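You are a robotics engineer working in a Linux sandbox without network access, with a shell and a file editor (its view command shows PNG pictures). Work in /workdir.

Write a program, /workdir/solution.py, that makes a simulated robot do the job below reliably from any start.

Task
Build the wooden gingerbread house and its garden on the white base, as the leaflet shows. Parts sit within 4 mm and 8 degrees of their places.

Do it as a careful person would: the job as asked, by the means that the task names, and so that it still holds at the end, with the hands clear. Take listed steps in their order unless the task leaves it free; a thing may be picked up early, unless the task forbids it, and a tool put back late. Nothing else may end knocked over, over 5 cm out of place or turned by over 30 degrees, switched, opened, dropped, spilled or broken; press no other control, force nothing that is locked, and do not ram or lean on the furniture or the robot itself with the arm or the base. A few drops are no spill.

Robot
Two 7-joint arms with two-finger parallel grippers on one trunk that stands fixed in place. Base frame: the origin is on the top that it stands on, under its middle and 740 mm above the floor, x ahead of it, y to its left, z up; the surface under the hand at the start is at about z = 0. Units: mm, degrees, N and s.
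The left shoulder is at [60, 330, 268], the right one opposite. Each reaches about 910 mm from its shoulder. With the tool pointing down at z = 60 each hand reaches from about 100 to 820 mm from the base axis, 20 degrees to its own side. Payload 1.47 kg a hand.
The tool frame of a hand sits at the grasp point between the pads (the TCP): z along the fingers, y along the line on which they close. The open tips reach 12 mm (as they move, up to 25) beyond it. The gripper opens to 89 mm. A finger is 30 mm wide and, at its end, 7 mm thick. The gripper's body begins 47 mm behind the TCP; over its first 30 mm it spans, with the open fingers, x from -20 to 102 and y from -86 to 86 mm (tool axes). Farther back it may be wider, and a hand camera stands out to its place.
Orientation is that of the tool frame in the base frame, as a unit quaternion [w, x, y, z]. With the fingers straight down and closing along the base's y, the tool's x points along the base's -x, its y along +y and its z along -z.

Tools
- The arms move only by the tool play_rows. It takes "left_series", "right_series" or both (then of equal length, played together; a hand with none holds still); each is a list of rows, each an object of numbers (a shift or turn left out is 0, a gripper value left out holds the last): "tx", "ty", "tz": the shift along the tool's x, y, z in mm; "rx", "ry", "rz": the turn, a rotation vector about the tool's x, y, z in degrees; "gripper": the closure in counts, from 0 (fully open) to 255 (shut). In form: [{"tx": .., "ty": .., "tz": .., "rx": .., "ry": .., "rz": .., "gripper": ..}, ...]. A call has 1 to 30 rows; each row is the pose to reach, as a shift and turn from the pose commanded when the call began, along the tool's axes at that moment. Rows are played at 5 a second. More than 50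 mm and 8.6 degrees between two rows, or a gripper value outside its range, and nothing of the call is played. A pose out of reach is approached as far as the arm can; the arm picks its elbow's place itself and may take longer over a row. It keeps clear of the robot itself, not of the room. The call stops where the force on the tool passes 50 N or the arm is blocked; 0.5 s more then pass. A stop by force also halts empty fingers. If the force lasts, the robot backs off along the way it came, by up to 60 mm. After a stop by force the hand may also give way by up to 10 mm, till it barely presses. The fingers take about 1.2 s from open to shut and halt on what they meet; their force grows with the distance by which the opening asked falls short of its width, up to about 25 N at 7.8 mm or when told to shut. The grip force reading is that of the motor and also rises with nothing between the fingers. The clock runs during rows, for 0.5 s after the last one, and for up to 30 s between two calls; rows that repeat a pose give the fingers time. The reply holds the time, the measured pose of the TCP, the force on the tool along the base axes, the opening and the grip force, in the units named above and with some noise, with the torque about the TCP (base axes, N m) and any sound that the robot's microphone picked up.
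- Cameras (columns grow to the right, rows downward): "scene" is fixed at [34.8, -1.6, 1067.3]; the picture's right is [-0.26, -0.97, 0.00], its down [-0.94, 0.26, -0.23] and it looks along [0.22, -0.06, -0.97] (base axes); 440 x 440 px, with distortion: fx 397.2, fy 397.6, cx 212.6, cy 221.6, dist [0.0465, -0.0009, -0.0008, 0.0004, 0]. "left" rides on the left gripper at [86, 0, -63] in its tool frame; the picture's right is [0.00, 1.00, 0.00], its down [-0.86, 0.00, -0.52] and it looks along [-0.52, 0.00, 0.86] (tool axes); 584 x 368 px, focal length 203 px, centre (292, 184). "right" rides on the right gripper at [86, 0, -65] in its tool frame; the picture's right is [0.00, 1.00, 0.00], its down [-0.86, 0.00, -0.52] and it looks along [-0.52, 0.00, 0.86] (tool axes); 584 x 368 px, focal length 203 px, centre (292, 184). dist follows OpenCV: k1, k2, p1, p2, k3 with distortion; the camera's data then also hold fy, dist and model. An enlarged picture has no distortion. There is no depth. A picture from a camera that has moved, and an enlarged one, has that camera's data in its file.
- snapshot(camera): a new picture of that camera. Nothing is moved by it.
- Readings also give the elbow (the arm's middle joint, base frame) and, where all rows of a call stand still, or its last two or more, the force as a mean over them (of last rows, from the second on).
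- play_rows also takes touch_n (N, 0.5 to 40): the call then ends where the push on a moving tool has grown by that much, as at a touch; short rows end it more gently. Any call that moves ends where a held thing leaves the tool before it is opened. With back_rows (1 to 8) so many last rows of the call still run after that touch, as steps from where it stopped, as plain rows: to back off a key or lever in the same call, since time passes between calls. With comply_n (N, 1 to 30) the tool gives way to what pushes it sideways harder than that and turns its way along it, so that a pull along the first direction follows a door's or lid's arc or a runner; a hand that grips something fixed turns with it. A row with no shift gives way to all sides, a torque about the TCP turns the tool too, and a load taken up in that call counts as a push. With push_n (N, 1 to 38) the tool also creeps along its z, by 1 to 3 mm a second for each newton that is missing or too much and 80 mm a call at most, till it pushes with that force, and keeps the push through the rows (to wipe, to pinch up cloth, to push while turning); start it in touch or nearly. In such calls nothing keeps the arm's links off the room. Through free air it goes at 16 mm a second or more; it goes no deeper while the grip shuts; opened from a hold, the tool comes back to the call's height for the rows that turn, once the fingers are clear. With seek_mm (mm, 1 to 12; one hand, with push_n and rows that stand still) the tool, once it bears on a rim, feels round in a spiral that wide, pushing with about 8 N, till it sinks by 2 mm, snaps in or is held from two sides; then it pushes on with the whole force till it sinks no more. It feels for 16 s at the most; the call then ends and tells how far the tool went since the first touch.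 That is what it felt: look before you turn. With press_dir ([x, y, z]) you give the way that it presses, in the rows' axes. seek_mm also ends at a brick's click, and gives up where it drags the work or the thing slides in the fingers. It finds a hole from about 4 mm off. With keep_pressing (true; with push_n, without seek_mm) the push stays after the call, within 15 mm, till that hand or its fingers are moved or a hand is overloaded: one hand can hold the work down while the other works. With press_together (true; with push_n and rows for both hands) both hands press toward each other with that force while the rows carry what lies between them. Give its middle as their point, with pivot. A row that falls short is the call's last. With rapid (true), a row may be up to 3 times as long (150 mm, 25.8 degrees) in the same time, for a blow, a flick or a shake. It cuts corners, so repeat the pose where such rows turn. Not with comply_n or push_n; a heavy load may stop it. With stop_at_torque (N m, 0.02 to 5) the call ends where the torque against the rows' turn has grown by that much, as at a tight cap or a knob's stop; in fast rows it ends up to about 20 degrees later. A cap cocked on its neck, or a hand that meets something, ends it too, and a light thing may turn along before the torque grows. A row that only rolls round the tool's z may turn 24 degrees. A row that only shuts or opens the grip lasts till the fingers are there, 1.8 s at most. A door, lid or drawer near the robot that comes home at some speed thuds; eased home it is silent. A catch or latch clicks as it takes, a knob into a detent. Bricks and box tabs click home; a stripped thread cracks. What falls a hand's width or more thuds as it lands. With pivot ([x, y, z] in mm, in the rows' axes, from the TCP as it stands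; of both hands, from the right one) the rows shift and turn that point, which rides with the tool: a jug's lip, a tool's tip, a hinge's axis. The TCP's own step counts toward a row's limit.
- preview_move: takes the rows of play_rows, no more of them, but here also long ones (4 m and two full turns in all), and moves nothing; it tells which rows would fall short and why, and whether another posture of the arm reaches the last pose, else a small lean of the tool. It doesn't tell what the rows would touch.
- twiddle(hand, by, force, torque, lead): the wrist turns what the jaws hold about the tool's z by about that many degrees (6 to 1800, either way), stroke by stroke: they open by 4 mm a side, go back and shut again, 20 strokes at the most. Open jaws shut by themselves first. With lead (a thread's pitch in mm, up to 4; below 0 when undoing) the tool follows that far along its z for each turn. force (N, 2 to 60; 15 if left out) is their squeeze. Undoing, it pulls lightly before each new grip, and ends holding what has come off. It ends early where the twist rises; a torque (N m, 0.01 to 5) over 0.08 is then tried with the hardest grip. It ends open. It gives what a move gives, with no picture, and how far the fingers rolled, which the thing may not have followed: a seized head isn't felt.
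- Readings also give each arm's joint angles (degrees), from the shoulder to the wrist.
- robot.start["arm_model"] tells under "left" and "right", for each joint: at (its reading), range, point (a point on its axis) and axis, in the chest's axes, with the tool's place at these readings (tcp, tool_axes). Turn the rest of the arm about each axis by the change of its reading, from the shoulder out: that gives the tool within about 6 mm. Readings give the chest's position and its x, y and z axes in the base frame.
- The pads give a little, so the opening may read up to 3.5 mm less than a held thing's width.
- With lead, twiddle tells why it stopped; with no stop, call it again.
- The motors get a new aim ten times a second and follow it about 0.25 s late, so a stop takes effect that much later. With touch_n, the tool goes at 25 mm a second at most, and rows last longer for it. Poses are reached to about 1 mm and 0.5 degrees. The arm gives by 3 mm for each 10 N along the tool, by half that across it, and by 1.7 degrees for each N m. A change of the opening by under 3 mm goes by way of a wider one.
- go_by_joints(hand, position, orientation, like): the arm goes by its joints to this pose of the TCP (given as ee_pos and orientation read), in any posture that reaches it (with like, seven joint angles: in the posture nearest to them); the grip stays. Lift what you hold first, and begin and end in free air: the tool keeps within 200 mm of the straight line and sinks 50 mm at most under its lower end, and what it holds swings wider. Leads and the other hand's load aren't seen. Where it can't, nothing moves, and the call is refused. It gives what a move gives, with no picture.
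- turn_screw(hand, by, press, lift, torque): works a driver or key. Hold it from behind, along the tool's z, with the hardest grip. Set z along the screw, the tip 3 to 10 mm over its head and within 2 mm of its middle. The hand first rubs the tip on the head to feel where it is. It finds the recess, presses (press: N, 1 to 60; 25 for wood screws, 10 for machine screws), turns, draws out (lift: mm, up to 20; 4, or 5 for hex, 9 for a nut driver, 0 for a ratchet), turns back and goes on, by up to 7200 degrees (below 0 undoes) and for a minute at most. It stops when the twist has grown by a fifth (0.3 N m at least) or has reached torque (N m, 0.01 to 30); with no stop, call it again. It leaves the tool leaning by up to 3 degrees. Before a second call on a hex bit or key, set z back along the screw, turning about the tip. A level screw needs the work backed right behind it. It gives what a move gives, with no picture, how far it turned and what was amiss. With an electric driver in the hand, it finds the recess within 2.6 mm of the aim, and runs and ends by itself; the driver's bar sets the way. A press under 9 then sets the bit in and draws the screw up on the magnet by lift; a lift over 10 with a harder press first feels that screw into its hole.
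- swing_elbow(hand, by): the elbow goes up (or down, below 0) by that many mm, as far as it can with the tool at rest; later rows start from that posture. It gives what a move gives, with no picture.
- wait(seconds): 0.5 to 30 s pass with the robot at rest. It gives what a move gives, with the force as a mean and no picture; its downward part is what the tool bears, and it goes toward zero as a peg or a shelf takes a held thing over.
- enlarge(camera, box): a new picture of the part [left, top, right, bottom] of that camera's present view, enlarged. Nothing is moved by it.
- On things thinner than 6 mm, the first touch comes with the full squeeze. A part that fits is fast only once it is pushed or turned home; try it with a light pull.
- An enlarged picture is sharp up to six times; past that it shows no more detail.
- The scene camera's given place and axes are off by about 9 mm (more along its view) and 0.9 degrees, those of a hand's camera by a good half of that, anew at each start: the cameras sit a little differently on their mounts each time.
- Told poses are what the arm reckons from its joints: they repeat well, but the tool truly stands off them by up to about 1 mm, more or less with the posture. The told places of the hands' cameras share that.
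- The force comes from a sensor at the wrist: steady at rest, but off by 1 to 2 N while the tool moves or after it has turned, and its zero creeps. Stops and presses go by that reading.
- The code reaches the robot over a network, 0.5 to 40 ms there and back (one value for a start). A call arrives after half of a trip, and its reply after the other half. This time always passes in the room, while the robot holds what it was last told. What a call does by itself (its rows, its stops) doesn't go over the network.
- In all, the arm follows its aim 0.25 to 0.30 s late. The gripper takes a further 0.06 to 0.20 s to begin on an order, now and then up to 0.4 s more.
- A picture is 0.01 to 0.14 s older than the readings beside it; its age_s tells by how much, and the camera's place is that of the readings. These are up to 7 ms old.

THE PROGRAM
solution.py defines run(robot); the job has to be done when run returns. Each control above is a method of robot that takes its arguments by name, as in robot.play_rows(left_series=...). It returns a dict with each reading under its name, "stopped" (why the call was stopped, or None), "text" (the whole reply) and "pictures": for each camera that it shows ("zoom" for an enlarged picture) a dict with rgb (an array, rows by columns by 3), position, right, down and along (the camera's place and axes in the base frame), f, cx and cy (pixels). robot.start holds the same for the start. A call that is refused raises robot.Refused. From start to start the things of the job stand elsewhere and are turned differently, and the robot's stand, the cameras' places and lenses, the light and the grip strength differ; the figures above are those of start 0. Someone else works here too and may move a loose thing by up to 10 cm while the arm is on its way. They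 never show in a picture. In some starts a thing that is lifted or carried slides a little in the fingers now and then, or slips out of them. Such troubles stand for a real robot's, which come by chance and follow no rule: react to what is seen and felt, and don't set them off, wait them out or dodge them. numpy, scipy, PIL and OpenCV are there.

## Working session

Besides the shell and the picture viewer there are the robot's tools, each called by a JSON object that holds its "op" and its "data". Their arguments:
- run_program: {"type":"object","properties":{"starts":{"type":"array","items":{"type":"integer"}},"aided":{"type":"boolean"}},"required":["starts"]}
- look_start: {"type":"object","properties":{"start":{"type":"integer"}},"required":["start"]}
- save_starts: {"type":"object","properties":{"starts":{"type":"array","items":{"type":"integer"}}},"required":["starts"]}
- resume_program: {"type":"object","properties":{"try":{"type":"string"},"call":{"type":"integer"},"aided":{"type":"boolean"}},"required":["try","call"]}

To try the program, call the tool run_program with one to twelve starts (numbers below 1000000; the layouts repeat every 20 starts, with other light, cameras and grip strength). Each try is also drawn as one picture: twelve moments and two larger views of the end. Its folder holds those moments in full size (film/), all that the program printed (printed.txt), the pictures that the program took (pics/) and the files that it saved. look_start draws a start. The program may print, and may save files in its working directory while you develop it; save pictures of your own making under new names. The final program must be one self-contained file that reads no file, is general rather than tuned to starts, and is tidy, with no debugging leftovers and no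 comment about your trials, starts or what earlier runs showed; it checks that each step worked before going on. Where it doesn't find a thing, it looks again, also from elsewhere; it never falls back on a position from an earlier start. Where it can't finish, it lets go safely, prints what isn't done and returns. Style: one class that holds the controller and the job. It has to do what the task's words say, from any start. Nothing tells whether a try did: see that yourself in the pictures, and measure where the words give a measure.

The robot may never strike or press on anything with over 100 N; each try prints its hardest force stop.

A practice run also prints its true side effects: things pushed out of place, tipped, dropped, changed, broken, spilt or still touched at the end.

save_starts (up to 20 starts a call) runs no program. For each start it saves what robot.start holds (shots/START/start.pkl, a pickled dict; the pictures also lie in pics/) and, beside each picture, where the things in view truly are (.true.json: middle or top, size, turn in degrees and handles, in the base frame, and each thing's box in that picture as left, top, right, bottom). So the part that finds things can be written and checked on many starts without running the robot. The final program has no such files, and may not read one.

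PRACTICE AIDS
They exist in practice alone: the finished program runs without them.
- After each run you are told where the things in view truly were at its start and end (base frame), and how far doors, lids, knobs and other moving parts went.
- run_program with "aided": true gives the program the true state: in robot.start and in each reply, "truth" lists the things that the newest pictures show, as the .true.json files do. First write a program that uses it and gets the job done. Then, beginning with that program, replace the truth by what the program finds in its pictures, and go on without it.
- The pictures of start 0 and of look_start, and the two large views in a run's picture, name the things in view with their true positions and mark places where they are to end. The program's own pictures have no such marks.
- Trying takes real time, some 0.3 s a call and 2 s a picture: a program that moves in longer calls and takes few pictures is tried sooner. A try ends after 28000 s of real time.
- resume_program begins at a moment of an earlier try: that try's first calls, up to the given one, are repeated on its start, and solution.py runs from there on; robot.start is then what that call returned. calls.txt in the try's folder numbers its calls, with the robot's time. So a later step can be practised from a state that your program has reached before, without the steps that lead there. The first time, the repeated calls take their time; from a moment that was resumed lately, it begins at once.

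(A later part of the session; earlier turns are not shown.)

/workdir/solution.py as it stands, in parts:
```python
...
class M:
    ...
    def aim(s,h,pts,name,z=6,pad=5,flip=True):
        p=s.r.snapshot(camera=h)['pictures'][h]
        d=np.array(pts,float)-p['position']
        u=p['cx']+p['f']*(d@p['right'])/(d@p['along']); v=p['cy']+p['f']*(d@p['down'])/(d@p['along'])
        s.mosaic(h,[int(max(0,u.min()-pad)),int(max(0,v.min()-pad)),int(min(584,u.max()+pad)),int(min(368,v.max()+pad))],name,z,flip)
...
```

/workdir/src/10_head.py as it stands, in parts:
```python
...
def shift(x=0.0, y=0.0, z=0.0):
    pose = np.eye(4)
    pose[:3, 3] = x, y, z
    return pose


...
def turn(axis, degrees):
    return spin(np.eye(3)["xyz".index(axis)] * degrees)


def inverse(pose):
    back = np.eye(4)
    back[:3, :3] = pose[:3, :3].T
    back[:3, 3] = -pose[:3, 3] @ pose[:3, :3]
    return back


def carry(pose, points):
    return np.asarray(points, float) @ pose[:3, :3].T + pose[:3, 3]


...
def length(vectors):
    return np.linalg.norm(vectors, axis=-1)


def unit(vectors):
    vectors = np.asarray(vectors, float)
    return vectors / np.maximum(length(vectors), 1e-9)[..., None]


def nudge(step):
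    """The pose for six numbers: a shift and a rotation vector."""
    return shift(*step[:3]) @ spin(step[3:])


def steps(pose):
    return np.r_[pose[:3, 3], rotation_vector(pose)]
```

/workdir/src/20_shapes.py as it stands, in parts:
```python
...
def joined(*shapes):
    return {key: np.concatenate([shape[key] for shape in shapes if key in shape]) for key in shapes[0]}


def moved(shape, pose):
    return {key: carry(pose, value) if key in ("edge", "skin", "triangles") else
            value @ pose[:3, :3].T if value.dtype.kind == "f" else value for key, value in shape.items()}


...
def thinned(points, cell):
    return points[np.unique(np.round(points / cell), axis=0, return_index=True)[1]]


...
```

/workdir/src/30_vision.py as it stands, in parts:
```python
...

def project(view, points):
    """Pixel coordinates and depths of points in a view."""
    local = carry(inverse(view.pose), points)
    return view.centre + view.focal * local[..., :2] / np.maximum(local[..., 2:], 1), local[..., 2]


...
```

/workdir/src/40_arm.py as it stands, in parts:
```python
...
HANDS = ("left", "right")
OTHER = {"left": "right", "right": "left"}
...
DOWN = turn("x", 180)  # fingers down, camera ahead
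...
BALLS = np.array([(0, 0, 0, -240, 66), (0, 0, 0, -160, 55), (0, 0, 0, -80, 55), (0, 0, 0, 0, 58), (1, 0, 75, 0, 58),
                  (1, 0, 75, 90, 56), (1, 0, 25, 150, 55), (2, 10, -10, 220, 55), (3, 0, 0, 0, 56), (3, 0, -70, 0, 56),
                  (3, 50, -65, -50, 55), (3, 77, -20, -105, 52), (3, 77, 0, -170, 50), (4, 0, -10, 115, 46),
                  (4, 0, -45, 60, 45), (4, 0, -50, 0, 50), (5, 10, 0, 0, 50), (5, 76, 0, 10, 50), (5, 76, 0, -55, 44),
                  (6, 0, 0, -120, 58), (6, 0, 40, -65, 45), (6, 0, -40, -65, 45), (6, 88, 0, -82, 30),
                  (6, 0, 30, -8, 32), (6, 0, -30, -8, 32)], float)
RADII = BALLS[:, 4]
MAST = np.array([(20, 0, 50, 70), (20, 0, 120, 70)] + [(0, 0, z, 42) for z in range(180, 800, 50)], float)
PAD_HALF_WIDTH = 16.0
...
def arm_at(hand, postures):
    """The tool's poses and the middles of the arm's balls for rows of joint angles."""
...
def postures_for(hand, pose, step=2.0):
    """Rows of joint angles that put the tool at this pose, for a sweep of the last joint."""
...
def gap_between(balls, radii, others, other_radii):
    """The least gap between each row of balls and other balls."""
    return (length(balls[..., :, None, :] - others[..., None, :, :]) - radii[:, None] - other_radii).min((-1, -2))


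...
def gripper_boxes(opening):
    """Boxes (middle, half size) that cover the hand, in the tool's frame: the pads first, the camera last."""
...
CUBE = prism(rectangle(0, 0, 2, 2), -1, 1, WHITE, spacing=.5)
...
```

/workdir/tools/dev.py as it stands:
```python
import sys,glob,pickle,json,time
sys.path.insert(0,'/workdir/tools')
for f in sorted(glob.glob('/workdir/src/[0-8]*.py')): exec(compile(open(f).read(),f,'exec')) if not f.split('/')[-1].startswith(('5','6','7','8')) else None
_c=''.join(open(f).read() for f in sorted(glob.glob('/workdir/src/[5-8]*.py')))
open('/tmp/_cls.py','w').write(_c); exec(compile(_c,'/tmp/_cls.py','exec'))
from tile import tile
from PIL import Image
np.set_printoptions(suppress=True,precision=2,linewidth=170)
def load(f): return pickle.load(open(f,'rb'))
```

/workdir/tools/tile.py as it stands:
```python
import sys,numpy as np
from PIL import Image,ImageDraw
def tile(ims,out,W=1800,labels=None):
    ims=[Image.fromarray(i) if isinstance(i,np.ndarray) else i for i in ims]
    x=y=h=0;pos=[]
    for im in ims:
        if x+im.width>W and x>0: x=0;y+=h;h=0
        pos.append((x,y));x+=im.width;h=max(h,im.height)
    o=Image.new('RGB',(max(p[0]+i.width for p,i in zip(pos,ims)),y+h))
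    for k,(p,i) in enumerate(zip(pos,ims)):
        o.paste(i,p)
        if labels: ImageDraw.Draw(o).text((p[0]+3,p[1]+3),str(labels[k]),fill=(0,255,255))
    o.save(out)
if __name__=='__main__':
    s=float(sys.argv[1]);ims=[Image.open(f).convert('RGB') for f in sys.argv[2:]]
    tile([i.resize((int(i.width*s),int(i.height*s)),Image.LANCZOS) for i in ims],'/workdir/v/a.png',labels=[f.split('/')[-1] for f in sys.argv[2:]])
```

```bash
cd /workdir; cat > src/50_control.py <<'E'
class GingerbreadBuilder:
    """Drives the two arms and their cameras, and builds the house. A step that fails raises RuntimeError."""

    def __init__(self, robot):
        self.robot = robot
        self.reading, self.tool = {}, {}
        self.note(robot.start)
        self.aim = dict(self.tool)
        self.limits = np.array(robot.start["arm_model"]["right"]["range"])
        self.mount = {hand: inverse(self.tool[hand]) @ camera_pose(robot.start["pictures"][hand]) for hand in HANDS}
        self.mount_error = {hand: np.eye(4) for hand in HANDS}
        self.balance = {hand: np.array([.93, 1, 1.08], np.float32) for hand in HANDS}
        self.held = dict.fromkeys(HANDS)
        self.things = []
        self.base = None
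        self.table_end = None
        self.at_rest = True

    # ------------------------------------------------------------ readings

    def note(self, reply):
        self.reading.update(reply)
        for hand in HANDS:
            self.tool[hand] = shift(*reply[hand + "_ee_pos"])
            self.tool[hand][:3, :3] = Rotation.from_quat(np.roll(reply[hand + "_orientation"], -1)).as_matrix()
        return reply["stopped"]

    def posture(self, hand):
        return np.array(self.reading[hand + "_joint angles"], float)

    def opening(self, hand):
        return float(np.clip(self.reading[hand + "_width"], 0, 89))

    def rest(self):
        if not self.at_rest:
            self.note(self.robot.wait(seconds=.5))
            self.at_rest = True

    def picture(self, hand, points=None, box=None):
        """A view from a hand's camera, enlarged to show these points or this box of pixels."""
        self.rest()
        whole = self.robot.start["pictures"][hand]
        size = np.array(whole["rgb"].shape[1::-1])
        if points is not None:
            expected = SimpleNamespace(pose=self.tool[hand] @ self.mount[hand] @ self.mount_error[hand],
                                       focal=whole["f"], centre=size / 2)
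            places = np.clip(project(expected, points)[0], 0, size)
            half = size / 2 * np.clip((np.ptp(places, axis=0) / size).max() + .04, 1 / 6, 1)
            middle = np.clip((places.min(0) + places.max(0)) / 2, half, size - half)
            box = np.r_[middle - half, middle + half].round(2).tolist()
        if box is None:
            return self.view_of(hand, self.robot.snapshot(camera=hand)["pictures"][hand])
        return self.view_of(hand, self.robot.enlarge(camera=hand, box=box)["pictures"]["zoom"])

    def view_of(self, hand, picture):
        told = camera_pose(picture)
        self.tool[hand] = told @ inverse(self.mount[hand])
        boxes = [(self.tool[each], middle, half + .8) for each in HANDS
                 for middle, half in list(zip(*gripper_boxes(self.opening(each))))[:-2 if each == hand else None]]
        balls = [np.c_[arm_at(each, self.posture(each))[1][0], RADII][~ON_TOOL] for each in HANDS]
        return SimpleNamespace(
            hand=hand, told=told, pose=told @ self.mount_error[hand], focal=picture["f"], balance=self.balance[hand],
            centre=np.array([picture["cx"], picture["cy"]]) - .5, size=np.array(picture["rgb"].shape[1::-1]),
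            image=cv2.GaussianBlur(np.asarray(picture["rgb"], np.float32), (0, 0), .7), balls=np.vstack(balls + [MAST]),
            robot=joined(*[moved(dict(triangles=CUBE["triangles"] * half + middle, facing=CUBE["facing"]), pose)
                           for pose, middle, half in boxes]))

    # ------------------------------------------------------------ straight moves

    def play(self, hand, poses, **options):
        """Moves the tool through these poses. Returns why it was stopped, or None."""
        begin, stopped = inverse(self.aim[hand]), None
        rows = [dict(zip(("tx", "ty", "tz", "rx", "ry", "rz"), steps(begin @ pose).tolist())) for pose in poses[:30]]
        stopped = self.note(self.robot.play_rows(**{hand + "_series": rows}, **options))
        self.at_rest = False
        if not stopped:
            self.aim[hand] = poses[len(rows) - 1]
        elif "row's line" in stopped:
            way = unit(poses[-1][:3, 3] - self.aim[hand][:3, 3])
            self.aim[hand] = shift(*way * (way @ (self.tool[hand] - poses[-1])[:3, 3])) @ poses[-1]
        if "measured one" in (stopped or "") or length((self.aim[hand] - self.tool[hand])[:3, 3]) > 8:
            self.rest()
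            self.aim[hand] = self.tool[hand]
            stopped = stopped or "the arm fell short"
        return stopped if stopped or len(poses) <= 30 else self.play(hand, poses[30:], **options)

    def move(self, hand, goal, pace=25.0, **options):
        """Moves in a straight line, by at most `pace` mm a row."""
        way = steps(inverse(self.aim[hand]) @ goal)
        count = int(max(length(way[:3]) / pace, length(way[3:]) / 8)) + 1
        return self.play(hand, [self.aim[hand] @ nudge(way * (k + 1) / count) for k in range(count)], **options)

    def grip(self, hand, opening):
        """Sets the fingers to an opening in mm; 0 shuts them with full force."""
        counts = round(float(np.interp(opening, (0, 8, 88.7), (255, 231, 0))))
        self.note(self.robot.play_rows(**{hand + "_series": [{"gripper": counts}] * 2}))

    # ------------------------------------------------------------ postures and long moves

    def standing(self, *without):
        """The known things that no hand holds."""
        left_out = [*without, *self.held.values()]
        return [thing for thing in self.things if thing.pose is not None and not any(thing is each for each in left_out)]

    def cloud(self, *without):
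        return np.vstack([[(0, 0, 0)]] + [carry(thing.pose, CLOUDS[thing.kind]) for thing in self.standing(*without)])

    def room_gap(self, balls):
        """For rows of an arm's balls, the least gap to the room's side wall, the mast and the arm itself."""
        return np.min([self.table_end - (balls[..., 1] + RADII).max(1), gap_between(balls, RADII, MAST[:, :3], MAST[:, 3]),
                       gap_between(balls[:, -12:], RADII[-12:], balls[:, :7], RADII[:7]) + 10], 0)

    def rate_postures(self, hand, pose, tree):
        """The postures that reach a pose safely, and how awkward each is."""
        postures = postures_for(hand, pose)
        slack = np.minimum(postures - self.limits[:, 0], self.limits[:, 1] - postures).min(1, initial=99)
        chosen = (slack > 2) & (abs(postures[:, [0, 2, 4]]) < [150, 105, 125]).all(1) & (postures[:, 3] > 36)
        if not chosen.any():
            return postures[chosen], slack[chosen]
        postures, balls = postures[chosen], arm_at(hand, postures[chosen])[1]
        wrist = tree.query(balls[:, -12:-6], distance_upper_bound=100)[0] - RADII[-12:-6]
        gap = np.minimum(self.room_gap(balls), wrist.min(1))
        cost = (abs(postures) @ [0, 0, .3, 0, .2, 0, .05] + 3 * np.maximum(12 - slack[chosen], 0) + 2 * np.maximum(45 - gap, 0)
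                + np.maximum(65 - postures[:, 3], 0) + 2 * np.clip(22 - postures[:, 5], 0, 30))
        return postures[gap > 12], cost[gap > 12]

    def choose_posture(self, hand, poses, tree, start=None):
        """The cost and the posture at the first of some poses, from which straight moves reach the others."""
        postures, cost = self.rate_postures(hand, poses[0], tree)
        for pose in poses[1:]:
            later, later_cost = self.rate_postures(hand, pose, tree) if len(postures) else (postures, cost)
            change = length((postures[:, None] - later) * [.6, 1, .6, 1, 1, 1, 1])
            cost = cost + np.where(change < 60, later_cost + 2 * np.maximum(change - 25, 0), np.inf).min(1, initial=np.inf)
        change = abs(postures - (self.posture(hand) if start is None else start))
        cost = cost + .08 * change.max(1, initial=0) + .04 * change.sum(1)
        return (cost.min(), postures[cost.argmin()]) if np.isfinite(cost).any() else (np.inf, None)

    def way_is_free(self, hand, start, end, tree):
        """Whether the way by the joints keeps clear of everything, or at least as clear as its ends are."""
        poses, balls = arm_at(hand, np.linspace(start, end, int(abs(end - start).max() / 4) + 6))
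        points, radii = balls[:, 8:], RADII[8:]
        if self.held[hand]:
            load = carry(self.held[hand].in_hand, thinned(CLOUDS[self.held[hand].kind], 20))
            points = np.hstack([points, [carry(pose, load) for pose in poses]])
            radii = np.r_[radii, np.full(len(load), 5)]
        gaps = [((tree.query(points, distance_upper_bound=120)[0] - radii).min(1), 30),
                ((points[..., 2] - radii).min(1), 85), (self.room_gap(balls), 18),
                (gap_between(balls, RADII, arm_at(OTHER[hand], self.posture(OTHER[hand]))[1], RADII), 25)]
        return all(gap.min() >= min(wanted, gap[0] - 3, max(gap[-1] - 3, 0)) for gap, wanted in gaps)

    def raised(self, hand, posture, height, tree):
        postures, cost = self.rate_postures(hand, shift(z=height) @ arm_at(hand, posture)[0][0], tree)
        return [postures[np.argmin(cost + length(postures - posture))]] if len(postures) and height else []

    def find_way(self, hand, end):
        """Postures to go through, or None."""
        start, tree = self.posture(hand), cKDTree(self.cloud())
        middle = np.array([(start[0] + start[2] + end[0] + end[2]) / 2, -8, 0, 105, 0, 83, (start[6] + end[6]) / 2])
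        for between in ([], [middle]):
            for up, down in ((0, 0), (60, 0), (0, 60), (60, 60), (130, 0), (130, 60), (60, 130), (170, 170)):
                way = [start, *self.raised(hand, start, up, tree), *between, *self.raised(hand, end, down, tree), end]
                if all(self.way_is_free(hand, a, b, tree) for a, b in zip(way, way[1:])):
                    return way[1:]
        return None

    def follow(self, hand, way):
        for posture in way:
            pose = arm_at(hand, posture)[0][0]
            try:
                stopped = self.note(self.robot.go_by_joints(
                    hand=hand, position=pose[:3, 3].tolist(), like=posture.tolist(),
                    orientation=np.roll(Rotation.from_matrix(pose[:3, :3]).as_quat(), 1).tolist()))
            except self.robot.Refused as refusal:
                raise RuntimeError(f"the {hand} arm can't go there: {refusal}") from None
            self.at_rest = False
            self.aim[hand] = self.tool[hand] if stopped else pose
            if stopped:
                raise RuntimeError(stopped)

    def make_room(self, hand, postures):
        """Swings the other arm aside if it is in the way of these postures of this one."""
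        other, balls = OTHER[hand], arm_at(hand, postures)[1]
        if gap_between(balls, RADII, arm_at(other, self.posture(other))[1], RADII).min() > 40:
            return
        spots = [np.array([swing, -15, 0, 118, 0, 77, self.posture(other)[6]]) for swing in range(10, -61, -10)]
        gaps = [min(gap_between(balls, RADII, there, RADII).min(), 70) if self.room_gap(there)[0] > 20 else -np.inf
                for spot in spots for there in [arm_at(other, spot)[1]]]
        for index in np.argsort(np.negative(gaps), kind="stable"):
            way = self.find_way(other, spots[index]) if gaps[index] > 0 else None
            if way:
                return self.follow(other, way)

    def travel(self, hand, posture):
        self.make_room(hand, np.linspace(self.posture(hand), posture, 9)[1:])
        way = self.find_way(hand, posture)
        if not way:
            raise RuntimeError(f"no free way for the {hand} arm")
        self.follow(hand, way)

E
python3 - <<'E'
import re
p='/workdir/src/40_arm.py';s=open(p).read();s=s.replace("RADII = BALLS[:, 4]\n","RADII, ON_TOOL = BALLS[:, 4], BALLS[:, 0] == 6\n");open(p,'w').write(s)
p='/workdir/src/30_vision.py';s=open(p).read();s=s.replace('''def project(view''','''def camera_pose(picture):
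    pose = shift(*picture["position"])
    pose[:3, :3] = Rotation.from_matrix(np.array([picture["right"], picture["down"], picture["along"]]).T).as_matrix()
    return pose


def project(view''',1);open(p,'w').write(s)
E
cat > tools/collect.py <<'E'

import pickle
def run(robot):
    b=GingerbreadBuilder(robot); b.table_end=495
    truth={}
    out=[]
    def add(t):
        for x in t: truth[(x['name'],tuple(x.get('centre',())))]=x
    add(robot.start['truth'])
    base=[t for t in truth.values() if t['name']=='snow base'][0]
    b.table_end=max(495,[t for t in truth.values() if t['name']=='side wall'][0]['centre'][1]+250)
    vo=b.view_of
    def view_of(hand,p):
        v=vo(hand,p); d=dict(vars(v)); d['image']=p['rgb']; d['tag']=tag; out.append(d); return v
    b.view_of=view_of
    tree=cKDTree(b.cloud())
    def go(h,pose):
        c,q=b.choose_posture(h,[pose],tree)
        if q is None: print('none',h,pose[:3,3]); return False
        try: b.travel(h,q)
        except RuntimeError as e: print('ERR',e); return False
        print(h,q.round(),b.posture(h).round()); return True
    for h,s in (('right',-1),('left',1)):
        for y in (400,110):
            if go(h,shift(400,s*y if h=='right' else y-70,360)@DOWN):
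                tag=f'{h}{y}'
                b.picture(h); b.picture(h,box=[100,0,484,242])
                add(robot.snapshot(camera=h)['truth']) if y==400 else None
        if h=='right':
            tag='base'
            for yaw in (90,):
                if go(h,shift(*base['centre'][:2],230)@turn('z',yaw)@shift(20)@DOWN):
                    b.picture(h,carry(shift(*base['centre'][:2])@turn('z',base['yaw']),HULLS['base']))
    pickle.dump((out,list(truth.values())),open('data.pkl','wb'))
E
cat src/*.py tools/collect.py > solution.py
```

```text
(no output)
```

{"op": "run_program", "data": {"starts": [2,14], "aided": true}}

```text
start 2: the program ran to its end; ended at 24 s after 23 calls; force stops 0; side effects: none; picture: runs/008_start2/film.png
truly, at the start (base frame, mm): snow base middle [184.0, 154.0, 11.0], turned 0.0 degrees; side wall middle [334.0, 458.0, 54.0], turned -87.0 degrees; side wall middle [266.0, 454.0, 54.0], turned -87.0 degrees; gable wall middle [470.0, 464.0, 72.0], turned -87.0 degrees; gable wall middle [402.0, 461.0, 72.0], turned -87.0 degrees; roof panel middle [186.0, -154.0, 19.0], turned 9.0 degrees; roof panel middle [429.0, -61.0, 33.0], turned -89.0 degrees; icing ridge middle [173.0, 18.0, 19.0], turned -91.0 degrees; chimney middle [390.0, -181.0, 26.0], turned 39.0 degrees; toy door middle [273.0, 318.0, 42.0], turned -87.0 degrees; tree base middle [409.0, 324.0, 43.0], turned -87.0 degrees; tree top middle [477.0, 328.0, 51.0], turned -87.0 degrees; cookie figure middle [341.0, 321.0, 50.0], turned -87.0 degrees; candy post middle [348.0, -208.0, 40.0], turned -19.0 degrees; candy post middle [248.0, -269.0, 30.0], turned -152.0 degrees; wall board middle [371.0, 407.0, 11.0], turned -87.0 degrees
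truly, at the end (base frame, mm): snow base middle [184.0, 154.0, 11.0], turned 0.0 degrees; side wall middle [334.0, 458.0, 54.0], turned -87.0 degrees; side wall middle [266.0, 454.0, 54.0], turned -87.0 degrees; gable wall middle [470.0, 464.0, 72.0], turned -87.0 degrees; gable wall middle [402.0, 461.0, 72.0], turned -87.0 degrees; roof panel middle [186.0, -154.0, 19.0], turned 9.0 degrees; roof panel middle [429.0, -61.0, 33.0], turned -89.0 degrees; icing ridge middle [173.0, 18.0, 19.0], turned -91.0 degrees; chimney middle [390.0, -181.0, 26.0], turned 39.0 degrees; toy door middle [273.0, 318.0, 42.0], turned -87.0 degrees; tree base middle [409.0, 324.0, 43.0], turned -87.0 degrees; tree top middle [477.0, 328.0, 51.0], turned -87.0 degrees; cookie figure middle [341.0, 321.0, 50.0], turned -87.0 degrees; candy post middle [348.0, -208.0, 40.0], turned -19.0 degrees; candy post middle [248.0, -269.0, 30.0], turned -152.0 degrees; roof board middle [360.0, -130.0, 11.0], turned -89.0 degrees
right [-13. -25.   1. 119.   0.  86. -12.] [-12. -25.  -0. 119.   0.  86. -12.]
right [ 28. -14.   4. 110.   1.  84.  32.] [ 29. -14.   4. 110.   1.  84.  32.]
right [ 77.   9.  -1. 105.   0.  65. -14.] [ 78.   9.  -2. 105.   0.  66. -14.]
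left [  0. -26.   0. 120.   0.  86.   0.] [  1. -26.  -1. 120.  -0.  86.   0.]
left [ 35.  -6.   5. 102.   1.  84.  40.] [ 33.  -6.   7. 102.   1.  84.  40.]

start 14: the program ran to its end; ended at 20 s after 22 calls; force stops 0; side effects: none; picture: runs/008_start14/film.png
truly, at the start (base frame, mm): snow base middle [374.0, 199.0, 11.0], turned -1.0 degrees; side wall middle [301.0, 540.0, 54.0], turned -80.0 degrees; side wall middle [234.0, 528.0, 54.0], turned -80.0 degrees; gable wall middle [434.0, 565.0, 72.0], turned -80.0 degrees; gable wall middle [367.0, 552.0, 72.0], turned -80.0 degrees; roof panel middle [157.0, -128.0, 18.0], turned -55.0 degrees; roof panel middle [425.0, 8.0, 33.0], turned -90.0 degrees; icing ridge middle [165.0, 113.0, 19.0], turned 19.0 degrees; chimney middle [429.0, -236.0, 16.0], turned 107.0 degrees; toy door middle [259.0, 393.0, 42.0], turned -80.0 degrees; tree base middle [392.0, 418.0, 43.0], turned -80.0 degrees; tree top middle [459.0, 430.0, 51.0], turned -80.0 degrees; cookie figure middle [325.0, 405.0, 50.0], turned -80.0 degrees; candy post middle [519.0, -50.0, 30.0], turned 69.0 degrees; candy post middle [325.0, -129.0, 40.0], turned 176.0 degrees; wall board middle [343.0, 495.0, 11.0], turned -80.0 degrees
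truly, at the end (base frame, mm): snow base middle [374.0, 199.0, 11.0], turned -1.0 degrees; side wall middle [301.0, 540.0, 54.0], turned -80.0 degrees; side wall middle [234.0, 528.0, 54.0], turned -80.0 degrees; gable wall middle [434.0, 565.0, 72.0], turned -80.0 degrees; gable wall middle [367.0, 552.0, 72.0], turned -80.0 degrees; roof panel middle [157.0, -128.0, 18.0], turned -55.0 degrees; roof panel middle [425.0, 8.0, 33.0], turned -90.0 degrees; icing ridge middle [165.0, 113.0, 19.0], turned 19.0 degrees; chimney middle [429.0, -236.0, 16.0], turned 107.0 degrees; toy door middle [259.0, 393.0, 42.0], turned -80.0 degrees; tree base middle [392.0, 418.0, 43.0], turned -80.0 degrees; tree top middle [459.0, 430.0, 51.0], turned -80.0 degrees; cookie figure middle [325.0, 405.0, 50.0], turned -80.0 degrees; candy post middle [519.0, -50.0, 30.0], turned 69.0 degrees; candy post middle [325.0, -129.0, 40.0], turned 176.0 degrees; napkin middle [345.0, -379.0, 21.0], its own corners [[372.0, -303.0, 1.0], [422.0, -384.0, 1.0], [329.0, -491.0, 1.0], [260.0, -427.0, 1.0]], 27% lying open
right [-13. -25.   1. 119.   0.  86. -12.] [-11. -25.  -1. 120.   0.  86. -12.]
right [ 28. -14.   4. 110.   1.  84.  32.] [ 28. -14.   4. 110.   1.  84.  32.]
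right [ 61.  33.  -1.  70.   0.  76. -30.] [ 60.  34.   1.  70.  -1.  76. -29.]
left [  0. -26.   0. 120.   0.  86.   0.] [  0. -26.   0. 120.  -0.  86.   0.]
left [ 35.  -6.   5. 102.   1.  84.  40.] [ 35.  -6.   5. 102.   0.  84.  40.]
```

```bash
cd /workdir; ls runs
```

```text
002_start0
003_start0
004_start0
005_start3
006_start3
007_start9
008_start14
008_start2
```

```bash
cd /workdir && ls -la src tools runs && wc src/*.py
```

```text
runs:
total 40
drwxr-xr-x 10 agent agent 4096 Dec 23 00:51 .
drwxr-xr-x  9 agent agent 4096 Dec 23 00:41 ..
drwxr-xr-x  3 agent agent 4096 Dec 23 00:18 002_start0
drwxr-xr-x  4 agent agent 4096 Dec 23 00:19 003_start0
drwxr-xr-x  4 agent agent 4096 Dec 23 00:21 004_start0
drwxr-xr-x  4 agent agent 4096 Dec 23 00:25 005_start3
drwxr-xr-x  4 agent agent 4096 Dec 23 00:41 006_start3
drwxr-xr-x  4 agent agent 4096 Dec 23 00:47 007_start9
drwxr-xr-x  4 agent agent 4096 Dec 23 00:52 008_start14
drwxr-xr-x  4 agent agent 4096 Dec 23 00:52 008_start2

src:
total 56
drwxr-xr-x 2 agent agent  4096 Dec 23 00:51 .
drwxr-xr-x 9 agent agent  4096 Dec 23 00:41 ..
-rw-r--r-- 1 agent agent  1789 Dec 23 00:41 10_head.py
-rw-r--r-- 1 agent agent 10377 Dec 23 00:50 20_shapes.py
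-rw-r--r-- 1 agent agent  9444 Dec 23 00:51 30_vision.py
-rw-r--r-- 1 agent agent  6137 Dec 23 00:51 40_arm.py
-rw-r--r-- 1 agent agent 11581 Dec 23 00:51 50_control.py

tools:
total 32
drwxr-xr-x 2 agent agent 4096 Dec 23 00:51 .
drwxr-xr-x 9 agent agent 4096 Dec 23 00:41 ..
-rw-r--r-- 1 agent agent 1489 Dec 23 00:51 collect.py
-rw-r--r-- 1 agent agent  533 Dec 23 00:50 dev.py
-rw-r--r-- 1 agent agent 3635 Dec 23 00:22 mini.py
-rw-r--r-- 1 agent agent  444 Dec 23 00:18 mont.py
-rw-r--r-- 1 agent agent 1337 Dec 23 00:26 rect.py
-rw-r--r-- 1 agent agent  810 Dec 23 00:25 tile.py
   69   216  1789 src/10_head.py
  174  1387 10377 src/20_shapes.py
  158  1149  9444 src/30_vision.py
  104   934  6137 src/40_arm.py
  199  1225 11581 src/50_control.py
  704  4911 39328 total
```

```bash
cd /workdir && cat src/10_head.py src/20_shapes.py
```

```text
"""Builds the wooden gingerbread house and its garden in the order of the leaflet.

Every part has a geometric model that is fitted to the edges in the hand cameras' pictures. A part is found, gripped,
measured again in the fingers, lined up with its place in one and the same picture, eased home by touch and checked.
"""
import itertools
from types import SimpleNamespace

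import cv2
import numpy as np
from scipy.spatial import ConvexHull, cKDTree
from scipy.spatial.transform import Rotation


# ---------------------------------------------------------------- poses (4 x 4 matrices; mm and degrees)

def shift(x=0.0, y=0.0, z=0.0):
    pose = np.eye(4)
    pose[:3, 3] = x, y, z
    return pose


def spin(rotation_vector):
    pose = np.eye(4)
    pose[:3, :3] = cv2.Rodrigues(np.radians(np.asarray(rotation_vector, float)))[0]
    return pose


def turn(axis, degrees):
    return spin(np.eye(3)["xyz".index(axis)] * degrees)


def inverse(pose):
    back = np.eye(4)
    back[:3, :3] = pose[:3, :3].T
    back[:3, 3] = -pose[:3, 3] @ pose[:3, :3]
    return back


def carry(pose, points):
    return np.asarray(points, float) @ pose[:3, :3].T + pose[:3, 3]


def rotation_vector(pose):
    return Rotation.from_matrix(pose[:3, :3]).as_rotvec(degrees=True)


def angle_between(a, b):
    return float(np.degrees(np.arccos(np.clip((np.sum(a[:3, :3] * b[:3, :3]) - 1) / 2, -1, 1))))


def length(vectors):
    return np.linalg.norm(vectors, axis=-1)


def unit(vectors):
    vectors = np.asarray(vectors, float)
    return vectors / np.maximum(length(vectors), 1e-9)[..., None]


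def nudge(step):
    """The pose for six numbers: a shift and a rotation vector."""
    return shift(*step[:3]) @ spin(step[3:])


def steps(pose):
    return np.r_[pose[:3, 3], rotation_vector(pose)]


# ---------------------------------------------------------------- shapes

WHITE, GINGER, CHOCOLATE, RED, GREEN, YELLOW, WOOD = range(7)
# For each paint after white balance: its hue, the tolerance of that, and its least and most saturation.
PAINTS = np.array([(0, 400, -1, .22), (22, 7, .55, 2), (10, 12, .3, .72), (357, 9, .5, 2), (132, 30, .25, 2),
                   (47, 8, .62, 2), (33, 9, .25, .62)], np.float32)
SMOOTH, CONVEX, CONCAVE, ICING = range(4)


def outline_of(half):
    """A symmetric outline from its right half, listed upward."""
    half = [tuple(point) for point in half]
    return half + [(-x, y) for x, y in half[::-1] if abs(x) > 1e-6]


def arc(x, y, radius, start=0.0, end=345.0, count=24):
    angles = np.radians(np.linspace(start, end, count))
    return list(zip(x + radius * np.cos(angles), y + radius * np.sin(angles)))


def rectangle(x, y, width, depth):
    return [(x + a * width / 2, y + b * depth / 2) for a, b in ((-1, -1), (1, -1), (1, 1), (-1, 1))]


def at_height(loop, z):
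    return np.c_[np.array(loop, float), np.full(len(loop), z)]


def scatter(loops, normal, spacing, random):
    """Points strewn over a flat face that is bounded by these loops."""
    axes = np.array([unit(loops[0][1] - loops[0][0]), unit(np.cross(normal, loops[0][1] - loops[0][0]))])
    flat = [((loop - loops[0][0]) @ axes.T).astype(np.float32) for loop in loops]
    low, high = flat[0].min(0), flat[0].max(0)
    points = random.uniform(low, high, (int(np.prod(high - low) / spacing ** 2 + random.random()), 2))
    inside = [sum(cv2.pointPolygonTest(loop, tuple(point), False) > 0 for loop in flat) == 1 for point in points]
    return loops[0][0] + points[np.array(inside, bool)] @ axes


def solid(tubes, paints, spacing):
    """A shape from tubes of rings (the outside, then any holes), with one paint for each band between two rings.

    It consists of points along the edges, of points on the skin, and of signed triangles that tell what it hides.
    """
    faces = [([rings[0][::-1] for rings in tubes], paints[0]), ([rings[-1] for rings in tubes], paints[-1])]
    for rings in tubes:
        for lower, upper, paint in zip(rings, rings[1:], paints):
            faces += [([np.array([lower[i - 1], lower[i], upper[i], upper[i - 1]])], paint) for i in range(len(lower))]
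    edges, skin, triangles, met = [], [], [], {}
    random = np.random.default_rng(0)
    for loops, paint in faces:
        normal = unit(np.cross(loops[0], np.roll(loops[0], -1, 0)).sum(0))
        skin += [(point, normal, paint) for point in scatter(loops, normal, 1.3 * spacing, random)]
        for loop in loops:
            triangles += [((loop[0], a, b), normal) for a, b in zip(loop[1:], loop[2:])]
            for a, b in zip(loop, np.roll(loop, -1, 0)):
                met[tuple(a), tuple(b)] = normal, paint
                if (tuple(b), tuple(a)) not in met:
                    continue
                other, other_paint = met[tuple(b), tuple(a)]
                convex = np.cross(normal, other) @ (b - a) > 1e-6
                sharp = normal @ other < .9 or paint != other_paint
                if convex or sharp:
                    count = int(max(length(b - a) / spacing, min(length(b - a) / 2, 4), 1))
                    edges += [(a + (b - a) * (k + .5) / count, unit(b - a), (normal, other), (paint, other_paint),
                               (CONVEX if convex else CONCAVE) if sharp else SMOOTH) for k in range(count)]
    names = ("edge", "along", "sides", "side_paints", "sort", "skin", "outward", "paint", "triangles", "facing")
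    return dict(zip(names, map(np.array, [*zip(*edges), *zip(*skin), *zip(*triangles)])))


def prism(loop, low, high, paint, holes=(), spacing=3.0):
    loops = [loop] + [hole[::-1] for hole in holes]
    return solid([[at_height(each, low), at_height(each, high)] for each in loops], [paint], spacing)


def lathe(profile, paints):
    return solid([[at_height(arc(0, 0, radius), z) for radius, z in profile]], paints, 2.0)


def icing(line, z):
    """A piped white line, as its two borders."""
    points = at_height(line, z)
    samples = [(a + (b - a) * (k + .5) / count, unit(b - a) * way) for a, b in zip(points, points[1:])
               for count in [int(max(length(b - a) / 4, 1))] for k in range(count) for way in (1, -1)]
    edge, along = map(np.array, zip(*samples))
    return dict(edge=edge, along=along, sides=np.tile([0., 0, 1], (len(edge), 2, 1)),
                side_paints=np.full((len(edge), 2), WHITE), sort=np.full(len(edge), ICING))


def joined(*shapes):
    return {key: np.concatenate([shape[key] for shape in shapes if key in shape]) for key in shapes[0]}


def moved(shape, pose):
    return {key: carry(pose, value) if key in ("edge", "skin", "triangles") else
            value @ pose[:3, :3].T if value.dtype.kind == "f" else value for key, value in shape.items()}


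def cookie(half, paint, lines=()):
    """An upright plate, 8 mm thick along y, with the same icing on both faces."""
    piping = [moved(icing(line, 4.3), turn("y", angle)) for line in lines for angle in (0, 180)]
    return moved(joined(prism(outline_of(half), -4, 4, paint), *piping), turn("x", 90))


def scallops(reach, count, level, depth):
    along = np.linspace(0, count, 4 * count + 1)
    return np.c_[reach * (2 * along / count - 1), level + depth * abs(np.sin(np.pi * along))]


def make_shapes():
    """The kit and its surroundings. Each origin lies under the middle of the thing; z is up."""
    slots = [rectangle(-86, 25, 8.6, 124.7), rectangle(6, 25, 8.6, 124.7), rectangle(-40, -31.5, 34.8, 8.6),
             rectangle(86, 50, 40.8, 8.6), rectangle(78, -58, 40.8, 8.6), arc(-88, -74, 4.3), arc(8, -74, 4.3)]
    board = prism(rectangle(0, 0, 260, 280), 0, 10, WOOD, spacing=7)
    return {
        "base": joined(prism(rectangle(0, 0, 250, 200), 10, 22, WHITE, slots, 5),
                       prism(rectangle(0, 0, 250, 200), 0, 10, RED, spacing=14)),
        "rack": joined(board, prism(rectangle(-52, 0, 144, 228), 10, 22, WOOD, spacing=7),
                       prism(rectangle(85, 0, 78, 228), 10, 22, WOOD, spacing=7)),
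        "tray": joined(board, prism(rectangle(65, -100, 90, 26), 10, 22, WOOD, spacing=4),
                       *[prism(rectangle(x, y, 8, 50), 10, 20, WOOD, spacing=4) for x in (-98, -38) for y in (-70, 70)]),
        "leaflet": moved(prism(rectangle(0, 148, 420, 296), -2, 0, WHITE, spacing=9), turn("x", 63)),
        "side wall": cookie([(62, 0), (62, 87.8), (50.6, 87.8), (48.6, 83.8), (48.6, 46.1), (39.4, 46.1), (39.4, 83.8),
                             (37.4, 87.8)], GINGER,
                            [rectangle(0, 52.8, 32, 30) + [(-16, 37.8)], [(-15, 52.8), (15, 52.8)], [(0, 39), (0, 67)],
                             scallops(34, 4, 80.8, -5)]),
        "gable wall": cookie([(39.4, 0), (41.4, 4), (41.4, 35), (50.6, 35), (50.6, 4), (52.6, 0), (65, 0), (65, 70),
                              (43.05, 88.42), (48.6, 95.1), (49.6, 101.2), (45, 105.05), (39.15, 103.05), (33.55, 96.39),
                              (0, 124.54)], GINGER,
                             [[(-58.4, 67.2), (0, 116.2), (58.4, 67.2)], arc(0, 78.1, 13, 0, 360, 17),
                              [(-12, 78.1), (12, 78.1)], [(0, 66), (0, 90)]]),
        "door": cookie([(17, 0)] + arc(0, 46, 17, 0, 90, 7), RED,
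                       [[(13.7, 15.7)] + arc(0, 46, 13.7, 0, 180, 9) + [(-13.7, 15.7)]]),
        "figure": cookie([(20, 0), (20, 15), (18.5, 15.2), (18.2, 21), (11.3, 37.3), (11.3, 43.5)]
                         + arc(20.8, 49.75, 6.25, -90, 90, 9) + [(9.3, 56)] + arc(0, 68.5, 12, -55, 90, 9), GINGER,
                         [[(x, 46), (x, 54)] for x in (-20.1, 20.1)]),
        "tree base": cookie([(20, 0), (20, 12.3), (32, 12.3), (12.4, 66), (6.6, 66), (4.6, 62), (4.6, 37.8)], GREEN),
        "tree top": cookie([(4.6, 26.7), (4.6, 4), (6.6, 0), (31.9, 0), (2, 82)], GREEN),
        "roof panel": joined(prism(rectangle(0, 0, 98, 128), 0, 6, CHOCOLATE,
                                   [rectangle(0, y, 13.4, 10.3) for y in (-44, 44)]),
                             lathe([(9.8, 6), (9.1, 19.5), (5.3, 25)], [RED, RED]),
                             *[icing(scallops(58, 7, x * way, 6 * way)[:, ::-1], 6.3) for x in (12, 34.3) for way in (1, -1)]),
        "ridge": joined(moved(prism(outline_of([(0, 15.1), (18, 0), (18, 10.9), (11, 21.6)]), -62, 62, WHITE),
                              turn("x", 90)), prism(rectangle(0, 0, 8.1, 8.1), 21.6, 36, WHITE)),
        "chimney": prism(rectangle(0, 0, 22, 22), 0, 32, RED, [rectangle(0, 0, 9.3, 9.3)], 2),
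        "candy post": lathe([(2.9, 0), (4, 1.3), (4, 15), (4, 19), (4, 23), (4, 27), (4, 31), (4, 35), (4, 39.6),
                             (7.1, 39.6), (10.9, 44.5), (10.9, 52.5), (8.2, 57.6), (5.5, 60)],
                            [WHITE, WHITE, RED, WHITE, RED, WHITE, RED, WHITE] + [YELLOW] * 5),
    }


def thinned(points, cell):
    return points[np.unique(np.round(points / cell), axis=0, return_index=True)[1]]


SHAPES = make_shapes()
CLOUDS = {kind: thinned(np.vstack([shape["edge"], shape["skin"]]), 4) for kind, shape in SHAPES.items()}
HULLS = {kind: thinned(corners[ConvexHull(corners).vertices], 3) for kind, shape in SHAPES.items()
         for corners in [shape["triangles"].reshape(-1, 3)]}
MIDDLES = {kind: (hull.min(0) + hull.max(0)) / 2 for kind, hull in HULLS.items()}
PLATES = ("side wall", "gable wall", "door", "figure", "tree base", "tree top")

# The leaflet's steps in order: each part and its pose on the base.
HOUSE = shift(-40, 25, 0)
STEPS = ([("side wall", HOUSE @ shift(x, 0, 10) @ turn("z", 90)) for x in (46, -46)]
         + [("gable wall", HOUSE @ shift(0, y, 22)) for y in (44, -44)]
         + [("door", shift(-40, -31.5, 10))]
         + [("roof panel", HOUSE @ turn("z", angle) @ shift(z=146.54) @ turn("y", 40) @ shift(50)) for angle in (180, 0)]
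         + [("ridge", HOUSE @ shift(z=139.3)), ("chimney", HOUSE @ shift(z=160.9)), ("tree base", shift(86, 50, 10)),
            ("tree top", shift(86, 50, 22) @ turn("z", 90))]
         + [("candy post", shift(x, -74, 10)) for x in (-88, 8)] + [("figure", shift(78, -58, 10))])
RACK = ([(kind, shift(-52, 68 * row - 102, 10)) for row, kind in enumerate(["side wall"] * 2 + ["gable wall"] * 2)]
        + [(kind, shift(85, 68 * row - 102, 10)) for row, kind in enumerate(PLATES[2:])])
```

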